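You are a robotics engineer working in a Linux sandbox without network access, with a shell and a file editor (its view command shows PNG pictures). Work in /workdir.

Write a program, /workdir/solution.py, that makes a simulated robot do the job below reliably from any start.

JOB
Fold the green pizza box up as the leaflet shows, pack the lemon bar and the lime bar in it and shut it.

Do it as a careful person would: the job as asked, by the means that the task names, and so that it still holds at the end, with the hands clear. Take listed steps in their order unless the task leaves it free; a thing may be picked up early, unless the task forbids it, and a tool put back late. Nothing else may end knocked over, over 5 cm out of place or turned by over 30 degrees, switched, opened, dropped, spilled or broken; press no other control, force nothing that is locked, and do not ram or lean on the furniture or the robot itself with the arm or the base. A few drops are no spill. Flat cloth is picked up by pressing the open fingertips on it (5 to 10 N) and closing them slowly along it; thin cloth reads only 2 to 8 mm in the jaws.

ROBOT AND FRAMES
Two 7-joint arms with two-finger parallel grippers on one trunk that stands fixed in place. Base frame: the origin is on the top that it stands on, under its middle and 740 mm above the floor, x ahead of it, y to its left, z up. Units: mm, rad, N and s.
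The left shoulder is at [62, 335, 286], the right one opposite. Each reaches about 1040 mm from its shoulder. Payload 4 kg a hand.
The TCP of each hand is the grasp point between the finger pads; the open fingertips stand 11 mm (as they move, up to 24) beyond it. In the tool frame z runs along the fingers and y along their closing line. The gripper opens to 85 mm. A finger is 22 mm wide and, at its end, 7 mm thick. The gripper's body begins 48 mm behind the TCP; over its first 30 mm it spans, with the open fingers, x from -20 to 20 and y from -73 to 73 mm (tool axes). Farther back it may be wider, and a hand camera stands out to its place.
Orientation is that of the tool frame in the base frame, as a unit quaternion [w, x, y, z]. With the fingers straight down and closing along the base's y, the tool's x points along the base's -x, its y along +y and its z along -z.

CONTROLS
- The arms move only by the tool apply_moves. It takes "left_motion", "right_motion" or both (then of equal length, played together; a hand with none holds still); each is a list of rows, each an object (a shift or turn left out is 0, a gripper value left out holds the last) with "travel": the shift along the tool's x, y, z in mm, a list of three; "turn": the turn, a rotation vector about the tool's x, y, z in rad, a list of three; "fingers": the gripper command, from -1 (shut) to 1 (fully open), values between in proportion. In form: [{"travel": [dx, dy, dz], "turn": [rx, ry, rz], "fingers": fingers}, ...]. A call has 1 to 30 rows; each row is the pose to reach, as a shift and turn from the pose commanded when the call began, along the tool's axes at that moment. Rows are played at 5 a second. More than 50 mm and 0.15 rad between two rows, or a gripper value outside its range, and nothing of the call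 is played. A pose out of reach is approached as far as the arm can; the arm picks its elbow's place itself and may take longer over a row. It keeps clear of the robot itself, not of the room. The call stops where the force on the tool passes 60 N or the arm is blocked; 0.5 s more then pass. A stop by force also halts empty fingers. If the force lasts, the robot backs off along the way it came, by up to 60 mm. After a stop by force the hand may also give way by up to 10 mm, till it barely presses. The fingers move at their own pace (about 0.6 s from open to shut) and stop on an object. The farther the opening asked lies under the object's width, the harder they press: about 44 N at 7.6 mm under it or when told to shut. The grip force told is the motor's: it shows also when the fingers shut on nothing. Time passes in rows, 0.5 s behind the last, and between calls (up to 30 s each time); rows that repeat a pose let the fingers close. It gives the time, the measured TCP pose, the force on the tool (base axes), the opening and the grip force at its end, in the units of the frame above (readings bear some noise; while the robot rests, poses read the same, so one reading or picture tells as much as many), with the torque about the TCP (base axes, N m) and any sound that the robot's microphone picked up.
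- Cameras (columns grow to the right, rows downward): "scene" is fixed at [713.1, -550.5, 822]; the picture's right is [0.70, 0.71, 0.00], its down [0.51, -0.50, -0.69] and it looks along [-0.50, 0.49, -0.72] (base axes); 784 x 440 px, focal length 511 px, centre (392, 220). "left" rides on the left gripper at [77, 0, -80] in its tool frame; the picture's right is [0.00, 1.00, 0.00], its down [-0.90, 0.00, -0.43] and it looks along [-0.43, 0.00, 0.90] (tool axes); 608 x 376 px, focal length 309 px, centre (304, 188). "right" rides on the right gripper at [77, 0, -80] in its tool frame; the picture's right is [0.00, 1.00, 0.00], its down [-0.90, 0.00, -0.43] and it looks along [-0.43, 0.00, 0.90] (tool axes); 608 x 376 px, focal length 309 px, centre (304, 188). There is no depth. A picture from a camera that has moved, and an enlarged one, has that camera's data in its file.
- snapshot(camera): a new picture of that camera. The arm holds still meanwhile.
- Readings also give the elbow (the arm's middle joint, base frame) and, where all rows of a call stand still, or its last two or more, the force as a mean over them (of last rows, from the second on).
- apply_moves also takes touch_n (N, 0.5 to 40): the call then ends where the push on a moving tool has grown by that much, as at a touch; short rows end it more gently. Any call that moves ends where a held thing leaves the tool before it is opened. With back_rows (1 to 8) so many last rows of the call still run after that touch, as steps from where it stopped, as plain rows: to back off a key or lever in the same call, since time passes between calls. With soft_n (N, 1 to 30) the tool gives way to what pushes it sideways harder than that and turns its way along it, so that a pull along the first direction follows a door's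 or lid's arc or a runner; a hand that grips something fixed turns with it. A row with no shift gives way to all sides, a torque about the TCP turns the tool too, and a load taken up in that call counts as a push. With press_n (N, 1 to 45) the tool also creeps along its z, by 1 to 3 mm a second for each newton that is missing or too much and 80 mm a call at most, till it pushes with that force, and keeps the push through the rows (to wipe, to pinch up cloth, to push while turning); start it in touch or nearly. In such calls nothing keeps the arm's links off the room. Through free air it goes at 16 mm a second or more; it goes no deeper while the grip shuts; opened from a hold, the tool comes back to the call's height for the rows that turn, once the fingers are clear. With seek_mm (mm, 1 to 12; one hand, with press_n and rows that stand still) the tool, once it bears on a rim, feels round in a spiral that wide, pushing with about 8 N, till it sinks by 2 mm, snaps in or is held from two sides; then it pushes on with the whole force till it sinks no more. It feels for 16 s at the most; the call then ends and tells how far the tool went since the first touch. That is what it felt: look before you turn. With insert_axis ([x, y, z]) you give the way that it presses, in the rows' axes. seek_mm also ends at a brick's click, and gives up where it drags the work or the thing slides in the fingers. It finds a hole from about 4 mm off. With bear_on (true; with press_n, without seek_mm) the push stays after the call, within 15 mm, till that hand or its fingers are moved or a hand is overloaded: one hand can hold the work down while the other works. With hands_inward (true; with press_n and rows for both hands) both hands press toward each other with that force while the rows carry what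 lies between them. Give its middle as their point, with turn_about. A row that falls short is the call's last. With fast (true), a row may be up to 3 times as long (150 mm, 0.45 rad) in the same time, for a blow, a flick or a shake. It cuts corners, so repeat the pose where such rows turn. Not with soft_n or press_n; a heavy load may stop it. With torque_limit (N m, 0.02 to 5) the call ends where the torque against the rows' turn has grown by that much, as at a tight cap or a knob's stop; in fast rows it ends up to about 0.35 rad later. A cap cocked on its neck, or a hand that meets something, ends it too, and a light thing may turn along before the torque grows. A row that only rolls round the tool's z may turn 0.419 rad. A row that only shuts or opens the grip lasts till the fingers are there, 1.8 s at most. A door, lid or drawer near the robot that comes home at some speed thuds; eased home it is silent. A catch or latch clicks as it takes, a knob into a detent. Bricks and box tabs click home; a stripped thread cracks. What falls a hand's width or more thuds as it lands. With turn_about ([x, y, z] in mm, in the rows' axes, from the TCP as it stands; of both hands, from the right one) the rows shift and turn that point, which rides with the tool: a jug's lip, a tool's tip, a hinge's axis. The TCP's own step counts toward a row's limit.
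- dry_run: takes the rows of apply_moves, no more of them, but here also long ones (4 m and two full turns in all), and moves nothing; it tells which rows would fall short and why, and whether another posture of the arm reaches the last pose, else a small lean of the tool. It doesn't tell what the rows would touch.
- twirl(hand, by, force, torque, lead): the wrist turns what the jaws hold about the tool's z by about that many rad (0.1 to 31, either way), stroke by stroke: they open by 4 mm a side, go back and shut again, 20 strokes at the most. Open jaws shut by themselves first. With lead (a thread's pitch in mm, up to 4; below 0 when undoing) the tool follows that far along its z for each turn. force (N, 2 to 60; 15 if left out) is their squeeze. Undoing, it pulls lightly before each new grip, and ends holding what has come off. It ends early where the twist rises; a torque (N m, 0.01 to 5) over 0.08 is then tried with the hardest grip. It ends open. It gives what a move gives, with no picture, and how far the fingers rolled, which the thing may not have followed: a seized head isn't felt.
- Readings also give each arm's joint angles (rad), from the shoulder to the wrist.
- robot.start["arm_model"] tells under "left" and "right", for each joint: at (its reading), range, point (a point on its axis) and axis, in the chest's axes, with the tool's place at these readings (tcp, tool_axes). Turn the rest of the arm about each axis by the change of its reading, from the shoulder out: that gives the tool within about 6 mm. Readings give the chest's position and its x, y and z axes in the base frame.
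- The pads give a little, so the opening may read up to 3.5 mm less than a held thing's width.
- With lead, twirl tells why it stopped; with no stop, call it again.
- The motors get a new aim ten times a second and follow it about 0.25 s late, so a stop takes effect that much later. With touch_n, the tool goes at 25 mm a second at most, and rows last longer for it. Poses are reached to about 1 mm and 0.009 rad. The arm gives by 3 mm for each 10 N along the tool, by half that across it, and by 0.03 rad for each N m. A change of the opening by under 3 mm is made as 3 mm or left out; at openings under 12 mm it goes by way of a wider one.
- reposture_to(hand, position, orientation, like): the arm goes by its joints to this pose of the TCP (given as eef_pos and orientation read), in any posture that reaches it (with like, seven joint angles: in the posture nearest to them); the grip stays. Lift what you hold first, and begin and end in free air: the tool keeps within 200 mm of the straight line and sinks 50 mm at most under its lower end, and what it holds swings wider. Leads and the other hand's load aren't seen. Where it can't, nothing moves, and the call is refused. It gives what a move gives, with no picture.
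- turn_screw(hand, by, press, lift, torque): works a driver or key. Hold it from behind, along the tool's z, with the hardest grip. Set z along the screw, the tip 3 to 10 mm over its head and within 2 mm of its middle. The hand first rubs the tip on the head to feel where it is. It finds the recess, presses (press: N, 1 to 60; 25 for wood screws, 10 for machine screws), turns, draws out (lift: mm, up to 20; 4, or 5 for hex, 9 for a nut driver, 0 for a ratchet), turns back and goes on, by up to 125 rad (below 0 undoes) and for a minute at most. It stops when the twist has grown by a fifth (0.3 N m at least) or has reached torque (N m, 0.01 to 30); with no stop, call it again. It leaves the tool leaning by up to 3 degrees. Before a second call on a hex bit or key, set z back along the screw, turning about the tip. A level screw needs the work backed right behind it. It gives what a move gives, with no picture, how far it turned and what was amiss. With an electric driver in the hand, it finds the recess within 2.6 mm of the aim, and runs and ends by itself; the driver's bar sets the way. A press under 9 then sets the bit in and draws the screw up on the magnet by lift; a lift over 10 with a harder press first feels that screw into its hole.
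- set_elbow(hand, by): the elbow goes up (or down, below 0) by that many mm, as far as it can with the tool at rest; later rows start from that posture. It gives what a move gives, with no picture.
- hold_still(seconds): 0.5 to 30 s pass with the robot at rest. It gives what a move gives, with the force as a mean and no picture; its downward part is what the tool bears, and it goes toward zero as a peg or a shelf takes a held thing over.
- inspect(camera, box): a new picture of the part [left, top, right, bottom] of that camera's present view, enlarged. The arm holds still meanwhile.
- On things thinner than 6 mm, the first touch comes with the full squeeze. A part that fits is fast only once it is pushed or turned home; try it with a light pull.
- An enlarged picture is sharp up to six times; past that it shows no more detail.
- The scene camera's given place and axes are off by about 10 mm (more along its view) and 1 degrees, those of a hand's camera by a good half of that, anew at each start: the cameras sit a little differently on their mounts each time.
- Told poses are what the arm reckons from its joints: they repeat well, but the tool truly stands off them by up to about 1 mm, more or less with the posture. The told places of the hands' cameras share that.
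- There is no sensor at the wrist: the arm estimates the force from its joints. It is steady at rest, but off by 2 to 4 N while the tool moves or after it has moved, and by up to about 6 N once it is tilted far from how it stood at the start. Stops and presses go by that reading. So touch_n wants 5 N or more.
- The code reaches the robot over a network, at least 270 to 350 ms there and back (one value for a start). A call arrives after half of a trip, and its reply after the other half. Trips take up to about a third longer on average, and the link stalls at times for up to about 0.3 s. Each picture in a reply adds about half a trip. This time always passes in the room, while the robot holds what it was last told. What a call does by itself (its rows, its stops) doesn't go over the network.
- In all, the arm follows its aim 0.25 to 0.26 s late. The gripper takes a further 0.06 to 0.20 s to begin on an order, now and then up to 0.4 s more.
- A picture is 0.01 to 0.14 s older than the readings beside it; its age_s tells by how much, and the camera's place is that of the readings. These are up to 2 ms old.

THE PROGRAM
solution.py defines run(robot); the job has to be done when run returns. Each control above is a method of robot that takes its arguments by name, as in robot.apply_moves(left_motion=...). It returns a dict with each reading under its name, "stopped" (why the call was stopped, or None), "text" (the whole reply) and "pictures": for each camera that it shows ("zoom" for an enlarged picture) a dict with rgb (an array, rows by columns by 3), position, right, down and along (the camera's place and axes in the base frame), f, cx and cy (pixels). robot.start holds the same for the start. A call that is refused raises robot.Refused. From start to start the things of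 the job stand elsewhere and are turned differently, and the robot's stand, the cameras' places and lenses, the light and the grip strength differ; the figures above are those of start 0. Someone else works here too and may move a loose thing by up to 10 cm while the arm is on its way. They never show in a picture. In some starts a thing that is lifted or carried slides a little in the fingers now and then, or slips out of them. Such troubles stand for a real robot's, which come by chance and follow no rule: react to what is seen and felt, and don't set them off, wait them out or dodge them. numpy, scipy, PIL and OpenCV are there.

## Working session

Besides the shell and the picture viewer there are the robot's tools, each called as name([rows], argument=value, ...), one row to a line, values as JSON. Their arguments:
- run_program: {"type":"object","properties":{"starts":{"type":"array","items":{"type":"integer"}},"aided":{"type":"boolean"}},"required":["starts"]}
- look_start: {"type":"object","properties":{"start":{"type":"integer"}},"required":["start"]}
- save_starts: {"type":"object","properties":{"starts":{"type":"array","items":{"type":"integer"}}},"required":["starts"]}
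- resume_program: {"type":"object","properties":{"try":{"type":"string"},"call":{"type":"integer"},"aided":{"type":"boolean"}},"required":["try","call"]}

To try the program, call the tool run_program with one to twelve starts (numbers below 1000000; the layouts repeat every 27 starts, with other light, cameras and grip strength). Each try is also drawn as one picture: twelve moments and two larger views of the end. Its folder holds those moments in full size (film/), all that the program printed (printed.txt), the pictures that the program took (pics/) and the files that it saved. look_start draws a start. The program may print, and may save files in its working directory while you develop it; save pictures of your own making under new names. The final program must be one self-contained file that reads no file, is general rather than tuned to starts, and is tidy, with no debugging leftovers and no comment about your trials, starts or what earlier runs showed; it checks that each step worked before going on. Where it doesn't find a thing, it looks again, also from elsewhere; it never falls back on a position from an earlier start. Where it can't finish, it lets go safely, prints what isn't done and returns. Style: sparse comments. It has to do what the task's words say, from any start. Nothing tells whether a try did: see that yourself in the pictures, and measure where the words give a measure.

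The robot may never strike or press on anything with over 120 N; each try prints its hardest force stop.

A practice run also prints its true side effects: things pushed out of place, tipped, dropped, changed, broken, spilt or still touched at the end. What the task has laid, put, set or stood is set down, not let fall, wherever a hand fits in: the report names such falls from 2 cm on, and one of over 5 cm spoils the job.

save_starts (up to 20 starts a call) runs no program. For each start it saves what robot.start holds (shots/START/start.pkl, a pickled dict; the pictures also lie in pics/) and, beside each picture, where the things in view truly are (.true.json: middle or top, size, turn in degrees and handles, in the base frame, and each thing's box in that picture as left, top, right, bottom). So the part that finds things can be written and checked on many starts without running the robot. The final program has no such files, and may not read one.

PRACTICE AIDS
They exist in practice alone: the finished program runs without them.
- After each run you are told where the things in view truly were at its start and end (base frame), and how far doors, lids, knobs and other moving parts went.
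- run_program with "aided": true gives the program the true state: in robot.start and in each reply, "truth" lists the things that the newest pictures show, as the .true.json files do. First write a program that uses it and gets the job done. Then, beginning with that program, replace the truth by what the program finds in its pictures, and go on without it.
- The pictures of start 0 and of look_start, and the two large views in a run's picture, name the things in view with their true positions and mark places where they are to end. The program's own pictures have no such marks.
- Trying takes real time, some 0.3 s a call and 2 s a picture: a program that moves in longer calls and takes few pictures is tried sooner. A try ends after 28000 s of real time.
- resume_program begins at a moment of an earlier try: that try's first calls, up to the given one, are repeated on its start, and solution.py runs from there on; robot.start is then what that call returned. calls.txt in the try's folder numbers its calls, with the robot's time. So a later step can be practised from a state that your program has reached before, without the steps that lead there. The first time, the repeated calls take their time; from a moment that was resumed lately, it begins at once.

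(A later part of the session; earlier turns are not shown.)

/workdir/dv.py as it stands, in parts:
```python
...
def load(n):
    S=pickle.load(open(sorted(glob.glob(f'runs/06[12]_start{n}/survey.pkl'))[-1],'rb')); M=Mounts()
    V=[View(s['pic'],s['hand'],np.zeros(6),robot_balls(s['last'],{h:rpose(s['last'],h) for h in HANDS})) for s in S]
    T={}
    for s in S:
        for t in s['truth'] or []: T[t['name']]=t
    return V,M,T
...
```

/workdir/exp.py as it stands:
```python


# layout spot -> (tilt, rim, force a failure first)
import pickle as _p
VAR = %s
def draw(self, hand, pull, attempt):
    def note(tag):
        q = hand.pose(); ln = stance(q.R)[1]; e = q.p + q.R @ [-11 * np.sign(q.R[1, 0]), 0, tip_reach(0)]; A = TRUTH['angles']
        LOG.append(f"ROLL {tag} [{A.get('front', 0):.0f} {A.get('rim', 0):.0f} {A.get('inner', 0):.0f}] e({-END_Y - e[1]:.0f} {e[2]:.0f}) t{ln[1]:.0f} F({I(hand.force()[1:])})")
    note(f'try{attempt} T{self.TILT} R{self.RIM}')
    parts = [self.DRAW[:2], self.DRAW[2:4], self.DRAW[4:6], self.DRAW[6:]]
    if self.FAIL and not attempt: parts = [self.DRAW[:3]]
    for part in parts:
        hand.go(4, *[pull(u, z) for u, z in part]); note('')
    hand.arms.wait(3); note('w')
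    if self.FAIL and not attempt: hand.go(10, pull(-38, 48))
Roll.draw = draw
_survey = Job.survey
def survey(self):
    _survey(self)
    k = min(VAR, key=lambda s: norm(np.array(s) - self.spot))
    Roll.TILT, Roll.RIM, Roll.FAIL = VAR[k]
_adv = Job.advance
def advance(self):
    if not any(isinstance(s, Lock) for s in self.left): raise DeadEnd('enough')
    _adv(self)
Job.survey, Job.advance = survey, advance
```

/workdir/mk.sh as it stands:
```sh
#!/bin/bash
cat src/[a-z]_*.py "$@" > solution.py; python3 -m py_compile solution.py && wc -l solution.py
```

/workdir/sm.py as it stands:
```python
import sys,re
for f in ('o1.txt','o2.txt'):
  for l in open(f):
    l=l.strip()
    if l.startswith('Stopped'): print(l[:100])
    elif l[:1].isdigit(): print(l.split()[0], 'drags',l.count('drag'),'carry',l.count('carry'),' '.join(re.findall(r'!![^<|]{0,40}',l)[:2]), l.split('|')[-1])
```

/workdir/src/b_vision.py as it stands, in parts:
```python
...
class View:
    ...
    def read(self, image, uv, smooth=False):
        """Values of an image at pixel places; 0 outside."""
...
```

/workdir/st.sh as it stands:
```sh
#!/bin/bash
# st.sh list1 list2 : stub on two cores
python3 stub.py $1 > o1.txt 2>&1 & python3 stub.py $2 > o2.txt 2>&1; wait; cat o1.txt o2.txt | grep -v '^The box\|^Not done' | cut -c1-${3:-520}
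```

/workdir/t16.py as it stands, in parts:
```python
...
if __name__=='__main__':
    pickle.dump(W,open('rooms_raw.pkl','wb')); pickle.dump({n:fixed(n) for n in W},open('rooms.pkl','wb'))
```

```bash
cd /workdir && ./mk.sh && ./st.sh "7 24 15" "5 3 16" >/dev/null; python3 sm.py; cat src/e_plan.py
```

```text
2001 solution.py
7 drags 5 carry 3   robot 713s calls 238 slack 6 cpu 46
24 drags 5 carry 3 !!packing the bars is not possible here dr  robot 674s calls 223 slack -1 cpu 104
15 drags 2 carry 2 !!packing the bars is not possible here dr  robot 618s calls 204 slack -10 cpu 65
5 drags 6 carry 4   robot 796s calls 268 slack 4 cpu 65
3 drags 2 carry 3   robot 633s calls 210 slack 10 cpu 90
16 drags 6 carry 4   robot 835s calls 272 slack 2 cpu 55


# ---------------------------------------------------------------- planning: where the box has to lie, and which hand does what

def strain(margin, easy):
    return np.where(margin < 0, np.inf, 1.5 * np.clip(1 - margin / easy, 0, 1) ** 2)


def body(hand, p, R, w):
    """Balls of the hand and its arm, their radii, the slack of the joints and the roll of the last."""
    shape = hand_balls(w)
    elbow, wrist, roll, slack = arm_shape(hand, p, R)
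    arm, radii = arm_balls(hand, elbow, wrist)
    return np.concatenate([p[..., None, :] + shape[:, :3] @ R.swapaxes(-1, -2), arm], -2), np.r_[shape[:, 3], radii], slack, roll


def box_gap(room, shapes, spots):
    """Room round the box at each spot; below zero also where it would hang too far over the table's edge."""
    points = np.unique(np.round(np.vstack([box_points(shape, 30, filled=False) for shape in shapes])), axis=0)
    gap = room.support(spots) - 60
    for flat in (True, False):
        chosen, at = points[(points[:, 2] < 4) == flat], np.flatnonzero(gap > -20)
        if len(chosen):
            gap[at] = np.minimum(gap[at], room.gap(place_all(chosen, spots[at]), flat).min(1, initial=99) - 5)
    return gap


def way_cost(room, hand, way, spots):
    """Cost at each spot, and the balls of the arm and the hand's barrel there."""
    p, R = place_all(np.array([q.p for q in way.poses]), spots), yaw(spots[:, 2])[:, None] @ np.array([q.R for q in way.poses])
    elbow, wrist, roll, slack = arm_shape(hand, p, R)
    cost = way.cost + room.shunned[hand, id(way.at)] + strain(np.where(np.ptp(roll, axis=1) < 180, slack.min(1), -1), 35)
    if way.footing:
        cost += strain(room.support(place_all(np.array(way.footing, float), spots)).min(1) - 14, 20)
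    at = np.flatnonzero(cost < np.inf)
    balls, radii, _, _ = body(hand, p[at], R[at], max(q.w for q in way.poses))
    cost[at] += strain((room.gap(balls) - radii).min((1, 2)) - 4, 25)
    barrel = np.stack([p - 215 * R[..., 2], p - 120 * R[..., 2]], -2)
    return cost, np.concatenate([arm_balls(hand, elbow, wrist)[0], barrel], -2).astype(np.float32)


def in_step(a, b):
    k = np.arange(max(len(a.poses), len(b.poses)))
    return np.minimum(k, len(a.poses) - 1), np.minimum(k, len(b.poses) - 1)


def pairings(step):
    """(cost, index, index) of the ways in which the two hands keep clear of each other."""
    if not hasattr(step, "pairs"):
        balls = [[balls_of(way.poses) for way in part] for part in step.parts]
        step.pairs = []
        for (i, a), (j, b) in itertools.product(*map(enumerate, step.parts)):
            if abs(a.line - b.line) < 120:
                k, m = in_step(a, b)
                gap = ball_gap(balls[0][i][0][k], balls[0][i][1], balls[1][j][0][m], balls[1][j][1]).min()
                if gap > 2:
                    step.pairs.append((float(strain(gap, 16)) + ((a.line - b.line) / 80) ** 2, i, j))
        step.pairs.sort(key=lambda pair: pair[0] + step.parts[0][pair[1]].cost + step.parts[1][pair[2]].cost)
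    return step.pairs


def cast(room, step, spots):
    """The least cost of a step with the box at each spot, and the hands and ways that give it."""
    total, roles = strain(box_gap(room, step.shapes, spots), 15), [None] * len(spots)
    at = np.flatnonzero(total < np.inf)
    best, chosen, options = np.full(len(at), np.inf), np.zeros(len(at), int), []
    cost_of = functools.cache(lambda hand, part, i: way_cost(room, hand, step.parts[part][i], spots[at]))
    pairs = pairings(step) if len(step.parts) > 1 else [(0, i, None) for i in range(len(step.parts[0]))]
    for (cost, i, j), hand in itertools.product(pairs if len(at) else [], HANDS):
        own, arm = cost_of(hand, 0, i)
        option = {hand: step.parts[0][i]}
        if j is not None and (own + cost < best).any():
            option[OTHER[hand]] = step.parts[1][j]
            other, other_arm = cost_of(OTHER[hand], 1, j)
            own = own + other + cost
            near, (k, m), radii = np.flatnonzero(own < best), in_step(*option.values()), np.r_[[57] * 8, 45, 45]
            own[near] += strain(ball_gap(arm[near][:, k], radii, other_arm[near][:, m], radii).min(1), 55)
        if len(option) == len(step.parts):
            chosen[own < best], best = len(options), np.minimum(own, best)
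            options.append(option)
    total[at] += best
    for s, k in zip(at[best < np.inf], chosen[best < np.inf]):
        roles[s] = options[k]
    return total, roles


def bar_gap(points, spot):
    local = unplace(points, spot)
    return norm(np.maximum(abs(local) - BAR * [0.5, 0.5, 1], 0))


def shift_cost(a, b):
    d = a[..., None, :] - b
    return 3 + norm(d[..., :2]) / 120 + abs(wrap(d[..., 2])) / 30


class Plan:
    """The cost of every step at every station of a grid, and of all that is left from there on."""

    def __init__(self, room, spot, order):
        grid = np.mgrid[60:361:15, -330:331:22, -60:61:12].reshape(3, -1).T + np.array([0, 0, round(spot[2] / 180) * 180.0])
        grid = grid[box_gap(room, [SHUT_BOX], grid) > 0]
        casts = {step: cast(room, step, grid) for stage in order for step in stage}
        useful = np.min([cost for cost, _ in casts.values()], 0) < np.inf
        self.room, self.order, self.stations, self.ruled_out = room, order, grid[useful], []
        self.own = {step: cost[useful] for step, (cost, _) in casts.items()}
        self.roles = {step: list(itertools.compress(roles, useful)) for step, (_, roles) in casts.items()}

    def reckon(self, bars):
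        """Bars that lie in a step's way add to its cost, for they have to be put aside."""
        self.known, self.cost = {}, {}
        for step, own in self.own.items():
            at = np.flatnonzero(own < np.inf)
            self.cost[step] = own.copy()
            self.cost[step][at] += self.hindrance(step, self.stations[at], bars)

    def hindrance(self, step, spots, bars):
        points = place_all(box_points(step.shapes[0], 40, filled=False), spots)
        failures = sum(6.0 * (norm(spots - spot) < 45) for failed, spot in self.ruled_out if failed is step)
        return failures + sum(0.6 * (bar_gap(points, bar).min(1) < 25) for bar in bars)

    def rule_out(self, step, spot):
        self.ruled_out.append((step, spot))
        raise Trouble(step.name + " is not possible here")

    def pending(self, left):
        return next(([step for step in stage if step in left] for stage in self.order if left.intersection(stage)), [])

    def ahead(self, left):
        """Cost of the steps that are left, for each station where the next of them may be done."""
        if not left:
            return np.zeros(len(self.stations))
        if left not in self.known:
            self.known[left] = np.min([self.cost[step] + self.onward(left - {step}, self.stations) for step in self.pending(left)], 0)
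        return self.known[left]

    def onward(self, left, spots):
        """The same with the box at any spot, from where it may be shifted first."""
        if not left:
            return np.zeros(len(spots))
        ahead = self.ahead(left)
        good = np.argsort(ahead)[:250]
        nearest = cKDTree(self.stations / [15, 22, 12]).query(spots / [15, 22, 12], distance_upper_bound=0.9)[1]
        return np.minimum(np.r_[ahead, np.inf][nearest], (shift_cost(spots, self.stations[good]) + ahead[good]).min(1, initial=np.inf))

    def choices(self, left, spot, bars, movable):
        """(cost, step, station or None for here, roles) for what to do next, the best first."""
        found = []
        for step in self.pending(left):
            cost, roles = cast(self.room, step, spot[None])
            cost = cost + self.hindrance(step, spot[None], bars) + np.minimum(self.onward(left - {step}, spot[None]), 1e3)
            found.append((cost[0], step, None, roles[0]))
            if movable:
                cost = self.cost[step] + shift_cost(spot, self.stations) + np.minimum(self.onward(left - {step}, self.stations), 1e3)
                found += [(cost[k], step, self.stations[k], self.roles[step][k]) for k in np.argsort(cost)[:60]]
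        return sorted((choice for choice in found if choice[0] < np.inf), key=first)
```

```bash
cd /workdir && cat > mkexp.py <<'E'
import pickle,sys
R=pickle.load(open('rooms.pkl','rb'))
V=eval(sys.argv[1])
VAR={tuple(float(x) for x in R[k%27][0].round()):v for k,v in V.items()}
open('exp2.py','w').write(open('exp.py').read().replace('VAR = %s','VAR = '+repr(VAR)))
print(list(V),VAR)
E
python3 mkexp.py "{57:(8,71,0),73:(8,71,0),78:(8,71,0),59:(8,75,0),76:(8,75,0),61:(5,71,0),66:(8,71,1),71:(8,71,1),70:(8,71,1),23:(8,67,1),2:(8,67,1),25:(8,67,0)}" && ./mk.sh t_aid.py exp2.py
```

```text
[57, 73, 78, 59, 76, 61, 66, 71, 70, 23, 2, 25] {(202.0, -124.0, -158.0): (8, 71, 0), (161.0, 137.0, -3.0): (8, 71, 0), (233.0, -164.0, -180.0): (8, 71, 0), (51.0, 180.0, 5.0): (8, 75, 0), (215.0, -148.0, 186.0): (8, 75, 0), (100.0, -161.0, 188.0): (5, 71, 0), (189.0, -113.0, 193.0): (8, 71, 1), (187.0, 109.0, -3.0): (8, 71, 1), (48.0, 151.0, 2.0): (8, 71, 1), (179.0, 78.0, 35.0): (8, 67, 1), (166.0, 52.0, -17.0): (8, 67, 1), (150.0, -164.0, 195.0): (8, 67, 0)}
2120 solution.py
```

run_program(starts=[57,73,78,59,76,61,66,71,70,23,2,25], aided=true)

```text
start 57: the program did not end by itself; ended at 30 s after 17 calls; force stops 0; side effects: none; picture: runs/086_start57/film.png
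truly, at the start (base frame, mm): green pizza box middle [202.0, -124.0, 2.0], turned -158.0 degrees; lemon bar middle [236.0, 179.0, 10.0], turned -165.0 degrees; green pizza box inside top [203.0, -126.0, 3.0], turned -158.0 degrees; lime bar middle [-1.0, 116.0, 10.0], turned -96.0 degrees; green pizza box left back ear middle [337.0, -185.0, 2.0], turned to 0.0 degrees (shut 90.0, open 0.0); green pizza box left side middle [297.0, -86.0, 2.0], turned to -0.0 degrees (shut 90.0, open 0.0); green pizza box left lid wing middle [368.0, -287.0, 2.0], turned to 0.0 degrees (shut 90.0, open 0.0); green pizza box left front ear middle [256.0, 14.0, 2.0], turned to -0.0 degrees (shut 90.0, open 0.0); green pizza box back wall middle [243.0, -224.0, 2.0], turned to -0.0 degrees (shut 90.0, open 0.0); green pizza box lid middle [282.0, -318.0, 2.0], turned to -0.0 degrees (shut 90.0, open 0.0); green pizza box front wall middle [162.0, -25.0, 2.0], turned to -0.0 degrees (shut 90.0, open 0.0); green pizza box wall top middle [151.0, 2.0, 2.0], turned to -0.0 degrees (shut 90.0, open 0.0); green pizza box lid flap middle [318.0, -408.0, 2.0], turned to 0.0 degrees (shut 90.0, open 0.0); green pizza box right back ear middle [148.0, -262.0, 2.0], turned to 0.0 degrees (shut 90.0, open 0.0); green pizza box inner wall middle [140.0, 28.0, 2.0], turned to -0.0 degrees (shut 90.0, open 0.0); green pizza box right side middle [108.0, -163.0, 2.0], turned to -0.0 degrees (shut 90.0, open 0.0)
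truly, at the end (base frame, mm): green pizza box middle [202.0, -124.0, 2.0], turned -158.0 degrees; lemon bar middle [236.0, 179.0, 10.0], turned -165.0 degrees; green pizza box inside top [203.0, -126.0, 3.0], turned -158.0 degrees; lime bar middle [-1.0, 116.0, 10.0], turned -96.0 degrees; green pizza box right lid wing middle [198.0, -356.0, 2.0], turned to 0.0 degrees (shut 90.0, open 0.0); green pizza box lid flap middle [318.0, -408.0, 2.0], turned to 0.0 degrees (shut 90.0, open 0.0); green pizza box lid middle [282.0, -318.0, 2.0], turned to -0.0 degrees (shut 90.0, open 0.0); green pizza box left lid wing middle [368.0, -287.0, 2.0], turned to 0.0 degrees (shut 90.0, open 0.0); green pizza box right back ear middle [148.0, -262.0, 2.0], turned to 0.0 degrees (shut 90.0, open 0.0); green pizza box back wall middle [243.0, -224.0, 2.0], turned to -0.0 degrees (shut 90.0, open 0.0); green pizza box left back ear middle [337.0, -185.0, 2.0], turned to 0.0 degrees (shut 90.0, open 0.0)
truly, parts that move: green pizza box left back ear turns from 90 (shut) to 0 (open) degrees: 0 at the start, 0 to 0 on the way, 0 at the end; green pizza box left side turns from 90 (shut) to 0 (open) degrees: -0 at the start, -0 to -0 on the way, -0 at the end; green pizza box left lid wing turns from 90 (shut) to 0 (open) degrees: 0 at the start, 0 to 0 on the way, 0 at the end; green pizza box left front ear turns from 90 (shut) to 0 (open) degrees: -0 at the start, -0 to -0 on the way, -0 at the end; green pizza box back wall turns from 90 (shut) to 0 (open) degrees: -0 at the start, -0 to -0 on the way, -0 at the end; green pizza box lid turns from 90 (shut) to 0 (open) degrees: -0 at the start, -0 to -0 on the way, -0 at the end; green pizza box front wall turns from 90 (shut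) to 0 (open) degrees: -0 at the start, -0 to -0 on the way, -0 at the end; green pizza box wall top turns from 90 (shut) to 0 (open) degrees: -0 at the start, -0 to -0 on the way, -0 at the end

start 73: the program ran to its end; ended at 732 s after 333 calls; force stops 0; side effects: none; picture: runs/086_start73/film.png
truly, at the start (base frame, mm): green pizza box middle [161.0, 137.0, 2.0], turned -3.0 degrees; lemon bar middle [216.0, -281.0, 10.0], turned 22.0 degrees; lime bar middle [42.0, -147.0, 10.0], turned 68.0 degrees; leaflet middle [430.0, 244.0, 133.0], turned -93.0 degrees; loaf tin middle [495.0, -280.0, 35.0], turned -84.0 degrees; green pizza box right side middle [263.0, 131.0, 2.0], turned to -0.0 degrees (shut 90.0, open 0.0); green pizza box right front ear middle [256.0, 24.0, 2.0], turned to -0.0 degrees (shut 90.0, open 0.0); green pizza box right back ear middle [269.0, 238.0, 2.0], turned to 0.0 degrees (shut 90.0, open 0.0)
truly, at the end (base frame, mm): green pizza box middle [255.0, -24.0, 2.0], turned 24.0 degrees; lemon bar middle [221.0, -321.0, 10.0], turned 60.0 degrees; green pizza box inside top [255.0, -22.0, 3.0], turned 24.0 degrees; lime bar middle [22.0, -163.0, 10.0], turned 30.0 degrees; green pizza box inner wall middle [296.0, -115.0, 54.0], turned to 63.5 degrees (shut 90.0, open 0.0); green pizza box right front ear middle [331.0, -78.0, 27.0], turned to 86.7 degrees (shut 90.0, open 0.0); green pizza box right side middle [325.0, 7.0, 28.0], turned to 90.2 degrees (shut 90.0, open 0.0); green pizza box left back ear middle [181.0, 27.0, 27.0], turned to 93.1 degrees (shut 90.0, open 0.0); green pizza box lid middle [170.0, 167.0, 2.0], turned to 0.8 degrees (shut 90.0, open 0.0); green pizza box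 left front ear middle [245.0, -114.0, 26.0], turned to 90.1 degrees (shut 90.0, open 0.0); green pizza box front wall middle [297.0, -117.0, 18.0], turned to 40.2 degrees (shut 90.0, open 0.0); green pizza box back wall middle [212.0, 74.0, 2.0], turned to -1.1 degrees (shut 90.0, open 0.0); green pizza box left lid wing middle [85.0, 133.0, 2.0], turned to 0.5 degrees (shut 90.0, open 0.0); green pizza box left side middle [186.0, -55.0, 28.0], turned to 91.9 degrees (shut 90.0, open 0.0); green pizza box right back ear middle [267.0, 67.0, 28.0], turned to 88.6 degrees (shut 90.0, open 0.0); green pizza box right lid wing middle [252.0, 207.0, 2.0], turned to 0.6 degrees (shut 90.0, open 0.0)
truly, parts that move: green pizza box right side turns from 90 (shut) to 0 (open) degrees: -0 at the start, -0.1 to 158.9 on the way, 90.2 at the end; green pizza box right front ear turns from 90 (shut) to 0 (open) degrees: -0 at the start, -72 to 158.4 on the way, 86.7 at the end; green pizza box right back ear turns from 90 (shut) to 0 (open) degrees: 0 at the start, -71.9 to 155.4 on the way, 88.6 at the end; green pizza box back wall turns from 90 (shut) to 0 (open) degrees: -0 at the start, -4.1 to 0.3 on the way, -1.1 at the end; green pizza box left side turns from 90 (shut) to 0 (open) degrees: -0 at the start, -0 to 158.9 on the way, 91.9 at the end; green pizza box left back ear turns from 90 (shut) to 0 (open) degrees: 0 at the start, -69.1 to 162.7 on the way, 93.1 at the end; green pizza box front wall turns from 90 (shut) to 0 (open) degrees: -0 at the start, -0.2 to 90.5 on the way, 40.2 at the end; green pizza box lid turns from 90 (shut) to 0 (open) degrees: 0 at the start, -0.3 to 3.1 on the way, 0.8 at the end
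Stopped: rolling the front wall over does not work
Not done: rolling the front wall over, locking the front wall, folding up a wing, folding up a flap, raising the back wall, packing the bars, bringing the lid down, shutting the lid

start 78: the program ran to its end; ended at 627 s after 293 calls; force stops 0; side effects: none; picture: runs/086_start78/film.png
truly, at the start (base frame, mm): green pizza box middle [232.0, -163.0, 2.0], turned 179.0 degrees; lemon bar middle [255.0, 114.0, 10.0], turned 42.0 degrees; green pizza box inside top [232.0, -165.0, 3.0], turned 179.0 degrees; lime bar middle [124.0, 127.0, 10.0], turned -9.0 degrees; green pizza box left lid wing middle [321.0, -377.0, 2.0], turned to 0.0 degrees (shut 90.0, open 0.0); green pizza box left back ear middle [333.0, -271.0, 2.0], turned to 0.0 degrees (shut 90.0, open 0.0); green pizza box lid middle [230.0, -372.0, 2.0], turned to 0.0 degrees (shut 90.0, open 0.0); green pizza box lid flap middle [229.0, -470.0, 2.0], turned to 0.0 degrees (shut 90.0, open 0.0); green pizza box back wall middle [231.0, -270.0, 2.0], turned to -0.0 degrees (shut 90.0, open 0.0); green pizza box left front ear middle [335.0, -57.0, 2.0], turned to -0.0 degrees (shut 90.0, open 0.0); green pizza box left side middle [334.0, -164.0, 2.0], turned to -0.0 degrees (shut 90.0, open 0.0); green pizza box right lid wing middle [138.0, -375.0, 2.0], turned to 0.0 degrees (shut 90.0, open 0.0); green pizza box inner wall middle [234.0, 2.0, 2.0], turned to 0.0 degrees (shut 90.0, open 0.0)
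truly, at the end (base frame, mm): green pizza box middle [243.0, -43.0, 2.0], turned 167.0 degrees; lemon bar middle [242.0, 259.0, 10.0], turned 90.0 degrees; green pizza box inside top [242.0, -44.0, 3.0], turned 167.0 degrees; lime bar middle [101.0, 159.0, 10.0], turned -30.0 degrees; green pizza box wall top middle [261.0, 34.0, 53.0], turned to 80.4 degrees (shut 90.0, open 0.0); green pizza box inner wall middle [260.0, 30.0, 28.0], turned to 98.6 degrees (shut 90.0, open 0.0); green pizza box front wall middle [261.0, 37.0, 27.0], turned to 89.5 degrees (shut 90.0, open 0.0); green pizza box right side middle [168.0, -25.0, 27.0], turned to 90.6 degrees (shut 90.0, open 0.0); green pizza box left side middle [317.0, -60.0, 27.0], turned to 90.1 degrees (shut 90.0, open 0.0); green pizza box left back ear middle [271.0, -130.0, 27.0], turned to 89.7 degrees (shut 90.0, open 0.0); green pizza box right back ear middle [178.0, -109.0, 27.0], turned to 88.2 degrees (shut 90.0, open 0.0); green pizza box back wall middle [218.0, -147.0, 2.0], turned to -0.7 degrees (shut 90.0, open 0.0); green pizza box lid middle [195.0, -246.0, 2.0], turned to 0.5 degrees (shut 90.0, open 0.0); green pizza box right lid wing middle [105.0, -229.0, 2.0], turned to 0.3 degrees (shut 90.0, open 0.0); green pizza box left lid wing middle [283.0, -271.0, 2.0], turned to 0.5 degrees (shut 90.0, open 0.0); green pizza box lid flap middle [173.0, -341.0, 2.0], turned to 0.1 degrees (shut 90.0, open 0.0)
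truly, parts that move: green pizza box left lid wing turns from 90 (shut) to 0 (open) degrees: 0 at the start, 0 to 0.5 on the way, 0.5 at the end; green pizza box left back ear turns from 90 (shut) to 0 (open) degrees: 0 at the start, -72.2 to 157.4 on the way, 89.7 at the end; green pizza box lid turns from 90 (shut) to 0 (open) degrees: 0 at the start, -0.3 to 2.7 on the way, 0.5 at the end; green pizza box lid flap turns from 90 (shut) to 0 (open) degrees: 0 at the start, 0 to 0.1 on the way, 0.1 at the end; green pizza box back wall turns from 90 (shut) to 0 (open) degrees: -0 at the start, -3.2 to 0.3 on the way, -0.7 at the end; green pizza box left front ear turns from 90 (shut) to 0 (open) degrees: -0 at the start, -72.2 to 158.6 on the way, 89.6 at the end; green pizza box left side turns from 90 (shut) to 0 (open) degrees: -0 at the start, -0.1 to 159 on the way, 90.1 at the end; green pizza box right lid wing turns from 90 (shut) to 0 (open) degrees: 0 at the start, 0 to 0.3 on the way, 0.3 at the end
Stopped: enough
Not done: folding up a wing, folding up a flap, raising the back wall, packing the bars, bringing the lid down, shutting the lid

start 59: the program ran to its end; ended at 924 s after 438 calls; force stops 2, the hardest at 65 N; side effects: none; picture: runs/086_start59/film.png
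truly, at the start (base frame, mm): green pizza box middle [50.0, 179.0, 2.0], turned 5.0 degrees; lemon bar middle [18.0, -181.0, 10.0], turned 175.0 degrees; green pizza box inside top [50.0, 180.0, 3.0], turned 5.0 degrees; lime bar middle [272.0, -172.0, 10.0], turned 82.0 degrees; leaflet middle [343.0, 239.0, 133.0], turned -86.0 degrees; loaf tin middle [445.0, -230.0, 35.0], turned -84.0 degrees; green pizza box right side middle [152.0, 187.0, 2.0], turned to -0.0 degrees (shut 90.0, open 0.0); green pizza box right front ear middle [161.0, 80.0, 2.0], turned to -0.0 degrees (shut 90.0, open 0.0)
truly, at the end (base frame, mm): green pizza box middle [214.0, -93.0, 2.0], turned 24.0 degrees; lemon bar middle [-40.0, -222.0, 10.0], turned -180.0 degrees; green pizza box inside top [213.0, -91.0, 3.0], turned 24.0 degrees; lime bar middle [460.0, -39.0, 10.0], turned 120.0 degrees; green pizza box inner wall middle [250.0, -174.0, 57.0], turned to 62.8 degrees (shut 90.0, open 0.0); green pizza box wall top middle [260.0, -196.0, 45.0], turned to 44.5 degrees (shut 90.0, open 0.0); green pizza box right front ear middle [288.0, -146.0, 26.0], turned to 88.6 degrees (shut 90.0, open 0.0); green pizza box front wall middle [254.0, -182.0, 22.0], turned to 51.3 degrees (shut 90.0, open 0.0); green pizza box right side middle [283.0, -62.0, 27.0], turned to 91.9 degrees (shut 90.0, open 0.0); green pizza box lid middle [129.0, 99.0, 2.0], turned to 0.0 degrees (shut 90.0, open 0.0); green pizza box right back ear middle [226.0, -3.0, 26.0], turned to 92.5 degrees (shut 90.0, open 0.0); green pizza box left side middle [144.0, -124.0, 27.0], turned to 89.0 degrees (shut 90.0, open 0.0); green pizza box back wall middle [170.0, 5.0, 2.0], turned to -0.0 degrees (shut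 90.0, open 0.0); green pizza box right lid wing middle [211.0, 139.0, 2.0], turned to 0.5 degrees (shut 90.0, open 0.0); green pizza box left back ear middle [137.0, -40.0, 28.0], turned to 87.7 degrees (shut 90.0, open 0.0); green pizza box left lid wing middle [44.0, 64.0, 2.0], turned to 0.5 degrees (shut 90.0, open 0.0)
truly, parts that move: green pizza box right side turns from 90 (shut) to 0 (open) degrees: -0 at the start, -0 to 157.2 on the way, 91.9 at the end; green pizza box right front ear turns from 90 (shut) to 0 (open) degrees: -0 at the start, -66.4 to 155.4 on the way, 88.6 at the end; green pizza box right back ear turns from 90 (shut) to 0 (open) degrees: 0 at the start, -66.4 to 161.3 on the way, 92.5 at the end; green pizza box front wall turns from 90 (shut) to 0 (open) degrees: -0 at the start, -0.2 to 90.5 on the way, 51.3 at the end; green pizza box back wall turns from 90 (shut) to 0 (open) degrees: -0 at the start, -3.6 to 0.2 on the way, -0 at the end; green pizza box wall top turns from 90 (shut) to 0 (open) degrees: -0 at the start, -0 to 84.4 on the way, 44.5 at the end; green pizza box inner wall turns from 90 (shut) to 0 (open) degrees: 0 at the start, 0 to 107.2 on the way, 62.8 at the end; green pizza box right lid wing turns from 90 (shut) to 0 (open) degrees: 0 at the start, 0 to 0.5 on the way, 0.5 at the end
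Stopped: rolling the front wall over does not work
Not done: rolling the front wall over, locking the front wall, folding up a wing, folding up a flap, raising the back wall, packing the bars, bringing the lid down, shutting the lid

start 76: the program ran to its end; ended at 678 s after 313 calls; force stops 0; side effects: none; picture: runs/086_start76/film.png
truly, at the start (base frame, mm): green pizza box middle [215.0, -148.0, 2.0], turned -174.0 degrees; lemon bar middle [206.0, 187.0, 10.0], turned -61.0 degrees; green pizza box inside top [215.0, -150.0, 3.0], turned -174.0 degrees; lime bar middle [199.0, 90.0, 10.0], turned 93.0 degrees; green pizza box left lid wing middle [329.0, -349.0, 2.0], turned to 0.0 degrees (shut 90.0, open 0.0); green pizza box left back ear middle [328.0, -243.0, 2.0], turned to 0.0 degrees (shut 90.0, open 0.0); green pizza box lid middle [238.0, -356.0, 2.0], turned to 0.0 degrees (shut 90.0, open 0.0); green pizza box left side middle [316.0, -137.0, 2.0], turned to -0.0 degrees (shut 90.0, open 0.0); green pizza box left front ear middle [304.0, -30.0, 2.0], turned to -0.0 degrees (shut 90.0, open 0.0); green pizza box back wall middle [227.0, -255.0, 2.0], turned to -0.0 degrees (shut 90.0, open 0.0); green pizza box lid flap middle [248.0, -453.0, 2.0], turned to 0.0 degrees (shut 90.0, open 0.0); green pizza box inner wall middle [197.0, 15.0, 2.0], turned to -0.0 degrees (shut 90.0, open 0.0); green pizza box wall top middle [200.0, -13.0, 2.0], turned to -0.0 degrees (shut 90.0, open 0.0); green pizza box front wall middle [203.0, -42.0, 2.0], turned to -0.0 degrees (shut 90.0, open 0.0); green pizza box right lid wing middle [147.0, -370.0, 2.0], turned to 0.0 degrees (shut 90.0, open 0.0); green pizza box right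 back ear middle [125.0, -266.0, 2.0], turned to 0.0 degrees (shut 90.0, open 0.0)
truly, at the end (base frame, mm): green pizza box middle [225.0, 23.0, 2.0], turned 180.0 degrees; lemon bar middle [-20.0, 183.0, 10.0], turned 0.0 degrees; green pizza box inside top [225.0, 21.0, 3.0], turned 180.0 degrees; lime bar middle [81.0, 142.0, 10.0], turned 180.0 degrees; green pizza box inner wall middle [226.0, 123.0, 54.0], turned to 62.9 degrees (shut 90.0, open 0.0); green pizza box left front ear middle [274.0, 105.0, 29.0], turned to 82.8 degrees (shut 90.0, open 0.0); green pizza box left side middle [303.0, 23.0, 28.0], turned to 87.0 degrees (shut 90.0, open 0.0); green pizza box left back ear middle [274.0, -55.0, 29.0], turned to 90.2 degrees (shut 90.0, open 0.0); green pizza box lid middle [225.0, -186.0, 2.0], turned to 0.9 degrees (shut 90.0, open 0.0); green pizza box wall top middle [226.0, 144.0, 38.0], turned to 45.0 degrees (shut 90.0, open 0.0); green pizza box right front ear middle [178.0, 102.0, 27.0], turned to 89.3 degrees (shut 90.0, open 0.0); green pizza box front wall middle [226.0, 124.0, 18.0], turned to 39.8 degrees (shut 90.0, open 0.0); green pizza box back wall middle [225.0, -84.0, 2.0], turned to -1.2 degrees (shut 90.0, open 0.0); green pizza box left lid wing middle [316.0, -190.0, 2.0], turned to 0.5 degrees (shut 90.0, open 0.0); green pizza box right side middle [148.0, 23.0, 28.0], turned to 89.2 degrees (shut 90.0, open 0.0); green pizza box right back ear middle [177.0, -55.0, 28.0], turned to 89.4 degrees (shut 90.0, open 0.0)
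truly, parts that move: green pizza box left lid wing turns from 90 (shut) to 0 (open) degrees: 0 at the start, 0 to 0.5 on the way, 0.5 at the end; green pizza box left back ear turns from 90 (shut) to 0 (open) degrees: 0 at the start, -71.3 to 157.6 on the way, 90.2 at the end; green pizza box lid turns from 90 (shut) to 0 (open) degrees: 0 at the start, -0.5 to 2.8 on the way, 0.9 at the end; green pizza box left side turns from 90 (shut) to 0 (open) degrees: -0 at the start, -0.1 to 158.7 on the way, 87 at the end; green pizza box left front ear turns from 90 (shut) to 0 (open) degrees: -0 at the start, -71.4 to 157.1 on the way, 82.8 at the end; green pizza box back wall turns from 90 (shut) to 0 (open) degrees: -0 at the start, -3.6 to 0.5 on the way, -1.2 at the end; green pizza box lid flap turns from 90 (shut) to 0 (open) degrees: 0 at the start, 0 to 0.1 on the way, 0.1 at the end; green pizza box inner wall turns from 90 (shut) to 0 (open) degrees: -0 at the start, -0 to 109 on the way, 62.9 at the end
Stopped: rolling the front wall over does not work
Not done: rolling the front wall over, locking the front wall, folding up a wing, folding up a flap, raising the back wall, packing the bars, bringing the lid down, shutting the lid

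start 61: the program ran to its end; ended at 590 s after 254 calls; force stops 0; side effects: none; picture: runs/086_start61/film.png
truly, at the start (base frame, mm): green pizza box middle [101.0, -161.0, 2.0], turned -172.0 degrees; lemon bar middle [104.0, 98.0, 10.0], turned 91.0 degrees; green pizza box inside top [101.0, -163.0, 3.0], turned -172.0 degrees; lime bar middle [70.0, 198.0, 10.0], turned 117.0 degrees; green pizza box left lid wing middle [220.0, -360.0, 2.0], turned to 0.0 degrees (shut 90.0, open 0.0); green pizza box left back ear middle [216.0, -254.0, 2.0], turned to 0.0 degrees (shut 90.0, open 0.0); green pizza box lid flap middle [141.0, -465.0, 2.0], turned to 0.0 degrees (shut 90.0, open 0.0); green pizza box left front ear middle [188.0, -41.0, 2.0], turned to -0.0 degrees (shut 90.0, open 0.0); green pizza box lid middle [128.0, -369.0, 2.0], turned to 0.0 degrees (shut 90.0, open 0.0); green pizza box left side middle [202.0, -148.0, 2.0], turned to -0.0 degrees (shut 90.0, open 0.0)
truly, at the end (base frame, mm): green pizza box middle [166.0, -87.0, 2.0], turned -180.0 degrees; lemon bar middle [-40.0, 161.0, 10.0], turned -150.0 degrees; green pizza box inside top [166.0, -89.0, 3.0], turned -180.0 degrees; lime bar middle [70.0, 198.0, 10.0], turned 117.0 degrees; green pizza box wall top middle [166.0, -9.0, 53.0], turned to 80.6 degrees (shut 90.0, open 0.0); green pizza box inner wall middle [166.0, -12.0, 28.0], turned to 98.5 degrees (shut 90.0, open 0.0); green pizza box front wall middle [166.0, -5.0, 27.0], turned to 89.5 degrees (shut 90.0, open 0.0); green pizza box right side middle [90.0, -87.0, 27.0], turned to 90.1 degrees (shut 90.0, open 0.0); green pizza box left side middle [242.0, -87.0, 27.0], turned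 to 90.0 degrees (shut 90.0, open 0.0); green pizza box right back ear middle [118.0, -165.0, 27.0], turned to 90.7 degrees (shut 90.0, open 0.0); green pizza box left back ear middle [214.0, -164.0, 27.0], turned to 91.7 degrees (shut 90.0, open 0.0); green pizza box back wall middle [166.0, -194.0, 2.0], turned to -0.0 degrees (shut 90.0, open 0.0); green pizza box lid middle [167.0, -296.0, 2.0], turned to 0.0 degrees (shut 90.0, open 0.0); green pizza box right lid wing middle [75.0, -300.0, 2.0], turned to 0.2 degrees (shut 90.0, open 0.0); green pizza box left lid wing middle [258.0, -299.0, 2.0], turned to -0.0 degrees (shut 90.0, open 0.0); green pizza box lid flap middle [167.0, -394.0, 2.0], turned to 0.1 degrees (shut 90.0, open 0.0)
truly, parts that move: green pizza box left lid wing turns from 90 (shut) to 0 (open) degrees: 0 at the start, 0 to 0 on the way, -0 at the end; green pizza box left back ear turns from 90 (shut) to 0 (open) degrees: 0 at the start, -66.3 to 159.1 on the way, 91.7 at the end; green pizza box lid flap turns from 90 (shut) to 0 (open) degrees: 0 at the start, 0 to 0.1 on the way, 0.1 at the end; green pizza box left front ear turns from 90 (shut) to 0 (open) degrees: -0 at the start, -66.4 to 154.8 on the way, 89.6 at the end; green pizza box lid turns from 90 (shut) to 0 (open) degrees: 0 at the start, -0.4 to 3.3 on the way, 0 at the end; green pizza box left side turns from 90 (shut) to 0 (open) degrees: -0 at the start, -0.1 to 157.2 on the way, 90 at the end; green pizza box inner wall turns from 90 (shut) to 0 (open) degrees: 0 at the start, 0 to 114.2 on the way, 98.5 at the end; green pizza box back wall turns from 90 (shut) to 0 (open) degrees: -0 at the start, -4 to 0.3 on the way, -0 at the end
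Stopped: enough
Not done: folding up a wing, folding up a flap, raising the back wall, packing the bars, bringing the lid down, shutting the lid

start 66: the program ran to its end; ended at 764 s after 340 calls; force stops 0; side effects: none; picture: runs/086_start66/film.png
truly, at the start (base frame, mm): green pizza box middle [188.0, -116.0, 2.0], turned -167.0 degrees; lemon bar middle [226.0, 226.0, 10.0], turned -40.0 degrees; green pizza box inside top [189.0, -117.0, 3.0], turned -167.0 degrees; lime bar middle [115.0, 125.0, 10.0], turned -11.0 degrees; green pizza box left back ear middle [312.0, -196.0, 2.0], turned to 0.0 degrees (shut 90.0, open 0.0); green pizza box left side middle [288.0, -92.0, 2.0], turned to -0.0 degrees (shut 90.0, open 0.0); green pizza box left front ear middle [263.0, 12.0, 2.0], turned to -0.0 degrees (shut 90.0, open 0.0); green pizza box left lid wing middle [326.0, -301.0, 2.0], turned to 0.0 degrees (shut 90.0, open 0.0); green pizza box back wall middle [213.0, -220.0, 2.0], turned to -0.0 degrees (shut 90.0, open 0.0); green pizza box lid middle [236.0, -319.0, 2.0], turned to 0.0 degrees (shut 90.0, open 0.0); green pizza box front wall middle [164.0, -11.0, 2.0], turned to -0.0 degrees (shut 90.0, open 0.0); green pizza box wall top middle [157.0, 17.0, 2.0], turned to -0.0 degrees (shut 90.0, open 0.0); green pizza box inner wall middle [151.0, 45.0, 2.0], turned to 0.0 degrees (shut 90.0, open 0.0)
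truly, at the end (base frame, mm): green pizza box middle [224.0, 21.0, 2.0], turned 180.0 degrees; lemon bar middle [220.0, 321.0, 10.0], turned -90.0 degrees; green pizza box inside top [224.0, 20.0, 3.0], turned 180.0 degrees; lime bar middle [60.0, 161.0, 10.0], turned 150.0 degrees; green pizza box inner wall middle [224.0, 126.0, 58.0], turned to 51.7 degrees (shut 90.0, open 0.0); green pizza box left front ear middle [273.0, 103.0, 29.0], turned to 82.1 degrees (shut 90.0, open 0.0); green pizza box left side middle [302.0, 21.0, 27.0], turned to 86.9 degrees (shut 90.0, open 0.0); green pizza box lid middle [224.0, -188.0, 2.0], turned to 0.6 degrees (shut 90.0, open 0.0); green pizza box left back ear middle [274.0, -57.0, 29.0], turned to 90.7 degrees (shut 90.0, open 0.0); green pizza box wall top middle [224.0, 144.0, 36.0], turned to 44.9 degrees (shut 90.0, open 0.0); green pizza box right front ear middle [177.0, 100.0, 27.0], turned to 89.3 degrees (shut 90.0, open 0.0); green pizza box front wall middle [224.0, 123.0, 17.0], turned to 37.9 degrees (shut 90.0, open 0.0); green pizza box back wall middle [224.0, -86.0, 2.0], turned to -0.7 degrees (shut 90.0, open 0.0); green pizza box left lid wing middle [316.0, -191.0, 2.0], turned to 0.6 degrees (shut 90.0, open 0.0); green pizza box right side middle [148.0, 21.0, 27.0], turned to 90.1 degrees (shut 90.0, open 0.0); green pizza box right back ear middle [176.0, -57.0, 27.0], turned to 89.7 degrees (shut 90.0, open 0.0)
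truly, parts that move: green pizza box left back ear turns from 90 (shut) to 0 (open) degrees: 0 at the start, -68 to 158.3 on the way, 90.7 at the end; green pizza box left side turns from 90 (shut) to 0 (open) degrees: -0 at the start, -0.1 to 157.7 on the way, 86.9 at the end; green pizza box left front ear turns from 90 (shut) to 0 (open) degrees: -0 at the start, -68.1 to 158.3 on the way, 82.1 at the end; green pizza box left lid wing turns from 90 (shut) to 0 (open) degrees: 0 at the start, 0 to 0.6 on the way, 0.6 at the end; green pizza box back wall turns from 90 (shut) to 0 (open) degrees: -0 at the start, -3.4 to 0.4 on the way, -0.7 at the end; green pizza box lid turns from 90 (shut) to 0 (open) degrees: 0 at the start, -0.4 to 2.6 on the way, 0.6 at the end; green pizza box front wall turns from 90 (shut) to 0 (open) degrees: -0 at the start, -0 to 90.5 on the way, 37.9 at the end; green pizza box wall top turns from 90 (shut) to 0 (open) degrees: -0 at the start, -0 to 81.2 on the way, 44.9 at the end
Stopped: rolling the front wall over does not work
Not done: rolling the front wall over, locking the front wall, folding up a wing, folding up a flap, raising the back wall, packing the bars, bringing the lid down, shutting the lid

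start 71: the program ran to its end; ended at 771 s after 351 calls; force stops 2, the hardest at 63 N; side effects: none; picture: runs/086_start71/film.png
truly, at the start (base frame, mm): green pizza box middle [187.0, 111.0, 2.0], turned -3.0 degrees; lemon bar middle [45.0, -147.0, 10.0], turned 51.0 degrees; green pizza box inside top [188.0, 112.0, 3.0], turned -3.0 degrees; lime bar middle [212.0, -126.0, 10.0], turned 83.0 degrees; leaflet middle [428.0, 165.0, 133.0], turned -89.0 degrees; loaf tin middle [445.0, -230.0, 35.0], turned -84.0 degrees; green pizza box right side middle [289.0, 106.0, 2.0], turned to -0.0 degrees (shut 90.0, open 0.0); green pizza box right back ear middle [294.0, 212.0, 2.0], turned to 0.0 degrees (shut 90.0, open 0.0); green pizza box right front ear middle [284.0, -2.0, 2.0], turned to -0.0 degrees (shut 90.0, open 0.0); green pizza box right lid wing middle [289.0, 319.0, 2.0], turned to 0.0 degrees (shut 90.0, open 0.0); green pizza box back wall middle [193.0, 218.0, 2.0], turned to -0.0 degrees (shut 90.0, open 0.0); green pizza box front wall middle [182.0, 4.0, 2.0], turned to -0.0 degrees (shut 90.0, open 0.0); green pizza box lid middle [198.0, 320.0, 2.0], turned to 0.0 degrees (shut 90.0, open 0.0); green pizza box wall top middle [181.0, -25.0, 2.0], turned to -0.0 degrees (shut 90.0, open 0.0); green pizza box inner wall middle [179.0, -54.0, 2.0], turned to 0.0 degrees (shut 90.0, open 0.0)
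truly, at the end (base frame, mm): green pizza box middle [226.0, -23.0, 3.0], turned 24.0 degrees; lemon bar middle [45.0, -147.0, 10.0], turned 51.0 degrees; green pizza box inside top [225.0, -21.0, 4.0], turned 24.0 degrees; lime bar middle [261.0, -300.0, 10.0], turned -90.0 degrees; green pizza box inner wall middle [270.0, -121.0, 59.0], turned to 50.7 degrees (shut 90.0, open 0.0); green pizza box left front ear middle [215.0, -119.0, 29.0], turned to 80.2 degrees (shut 90.0, open 0.0); green pizza box left side middle [154.0, -55.0, 28.0], turned to 85.2 degrees (shut 90.0, open 0.0); green pizza box right back ear middle [237.0, 68.0, 29.0], turned to 88.7 degrees (shut 90.0, open 0.0); green pizza box lid middle [141.0, 168.0, 2.0], turned to 3.0 degrees (shut 90.0, open 0.0); green pizza box right front ear middle [301.0, -76.0, 26.0], turned to 89.3 degrees (shut 90.0, open 0.0); green pizza box wall top middle [276.0, -135.0, 36.0], turned to 41.7 degrees (shut 90.0, open 0.0); green pizza box back wall middle [182.0, 75.0, 3.0], turned to -3.9 degrees (shut 90.0, open 0.0); green pizza box front wall middle [268.0, -116.0, 17.0], turned to 38.4 degrees (shut 90.0, open 0.0); green pizza box right lid wing middle [223.0, 209.0, 2.0], turned to 0.6 degrees (shut 90.0, open 0.0); green pizza box right side middle [295.0, 8.0, 29.0], turned to 91.4 degrees (shut 90.0, open 0.0); green pizza box left back ear middle [147.0, 30.0, 32.0], turned to 84.7 degrees (shut 90.0, open 0.0)
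truly, parts that move: green pizza box right side turns from 90 (shut) to 0 (open) degrees: -0 at the start, -0.1 to 158.9 on the way, 91.4 at the end; green pizza box right back ear turns from 90 (shut) to 0 (open) degrees: 0 at the start, -72 to 155.5 on the way, 88.7 at the end; green pizza box right front ear turns from 90 (shut) to 0 (open) degrees: -0 at the start, -72 to 156.2 on the way, 89.3 at the end; green pizza box right lid wing turns from 90 (shut) to 0 (open) degrees: 0 at the start, 0 to 0.6 on the way, 0.6 at the end; green pizza box back wall turns from 90 (shut) to 0 (open) degrees: -0 at the start, -4.8 to 0.2 on the way, -3.9 at the end; green pizza box front wall turns from 90 (shut) to 0 (open) degrees: -0 at the start, -0.2 to 90.5 on the way, 38.4 at the end; green pizza box lid turns from 90 (shut) to 0 (open) degrees: 0 at the start, -0.2 to 3.7 on the way, 3 at the end; green pizza box wall top turns from 90 (shut) to 0 (open) degrees: -0 at the start, -0 to 71.3 on the way, 41.7 at the end
Stopped: rolling the front wall over does not work
Not done: rolling the front wall over, locking the front wall, folding up a wing, folding up a flap, raising the back wall, packing the bars, bringing the lid down, shutting the lid

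start 70: the program ran to its end; ended at 1579 s after 685 calls; force stops 0; side effects: lime bar broken; picture: runs/086_start70/film.png
truly, at the start (base frame, mm): green pizza box middle [48.0, 151.0, 2.0], turned 2.0 degrees; green pizza box inside top [48.0, 152.0, 3.0], turned 2.0 degrees; lime bar middle [263.0, -208.0, 10.0], turned -58.0 degrees; loaf tin middle [445.0, -230.0, 35.0], turned -84.0 degrees; leaflet middle [357.0, 196.0, 133.0], turned -87.0 degrees; green pizza box right front ear middle [154.0, 46.0, 2.0], turned to -0.0 degrees (shut 90.0, open 0.0); green pizza box right side middle [151.0, 154.0, 2.0], turned to -0.0 degrees (shut 90.0, open 0.0)
truly, at the end (base frame, mm): green pizza box middle [210.0, -109.0, 2.0], turned 24.0 degrees; green pizza box inside top [209.0, -107.0, 3.0], turned 24.0 degrees; lime bar middle [-60.0, 160.0, 10.0], turned 150.0 degrees; green pizza box inner wall middle [253.0, -205.0, 58.0], turned to 56.9 degrees (shut 90.0, open 0.0); green pizza box right front ear middle [289.0, -164.0, 29.0], turned to 80.9 degrees (shut 90.0, open 0.0); green pizza box right side middle [281.0, -77.0, 27.0], turned to 85.7 degrees (shut 90.0, open 0.0); green pizza box right back ear middle [223.0, -17.0, 29.0], turned to 88.6 degrees (shut 90.0, open 0.0); green pizza box lid middle [124.0, 82.0, 2.0], turned to 0.4 degrees (shut 90.0, open 0.0); green pizza box left front ear middle [199.0, -200.0, 27.0], turned to 90.2 degrees (shut 90.0, open 0.0); green pizza box wall top middle [260.0, -221.0, 37.0], turned to 38.5 degrees (shut 90.0, open 0.0); green pizza box back wall middle [165.0, -11.0, 2.0], turned to -0.6 degrees (shut 90.0, open 0.0); green pizza box front wall middle [251.0, -202.0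, 17.0], turned to 38.5 degrees (shut 90.0, open 0.0); green pizza box right lid wing middle [206.0, 123.0, 2.0], turned to 0.5 degrees (shut 90.0, open 0.0); green pizza box left side middle [140.0, -140.0, 27.0], turned to 90.0 degrees (shut 90.0, open 0.0); green pizza box left back ear middle [134.0, -58.0, 27.0], turned to 91.4 degrees (shut 90.0, open 0.0); green pizza box left lid wing middle [39.0, 47.0, 2.0], turned to 0.5 degrees (shut 90.0, open 0.0)
truly, parts that move: green pizza box right front ear turns from 90 (shut) to 0 (open) degrees: -0 at the start, -51.7 to 154 on the way, 80.9 at the end; green pizza box right side turns from 90 (shut) to 0 (open) degrees: -0 at the start, -0.1 to 152.8 on the way, 85.7 at the end; green pizza box right back ear turns from 90 (shut) to 0 (open) degrees: 0 at the start, -51.6 to 155 on the way, 88.6 at the end; green pizza box back wall turns from 90 (shut) to 0 (open) degrees: -0 at the start, -2.6 to 0.3 on the way, -0.6 at the end; green pizza box front wall turns from 90 (shut) to 0 (open) degrees: -0 at the start, -0.1 to 90.5 on the way, 38.5 at the end; green pizza box right lid wing turns from 90 (shut) to 0 (open) degrees: 0 at the start, 0 to 0.5 on the way, 0.5 at the end; green pizza box wall top turns from 90 (shut) to 0 (open) degrees: -0 at the start, -0 to 83 on the way, 38.5 at the end; green pizza box inner wall turns from 90 (shut) to 0 (open) degrees: 0 at the start, 0 to 86.2 on the way, 56.9 at the end
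Stopped: rolling the front wall over does not work
Not done: rolling the front wall over, locking the front wall, folding up a wing, folding up a flap, raising the back wall, packing the bars, bringing the lid down, shutting the lid

start 23: the program ran to its end; ended at 578 s after 267 calls; force stops 0; side effects: none; picture: runs/086_start23/film.png
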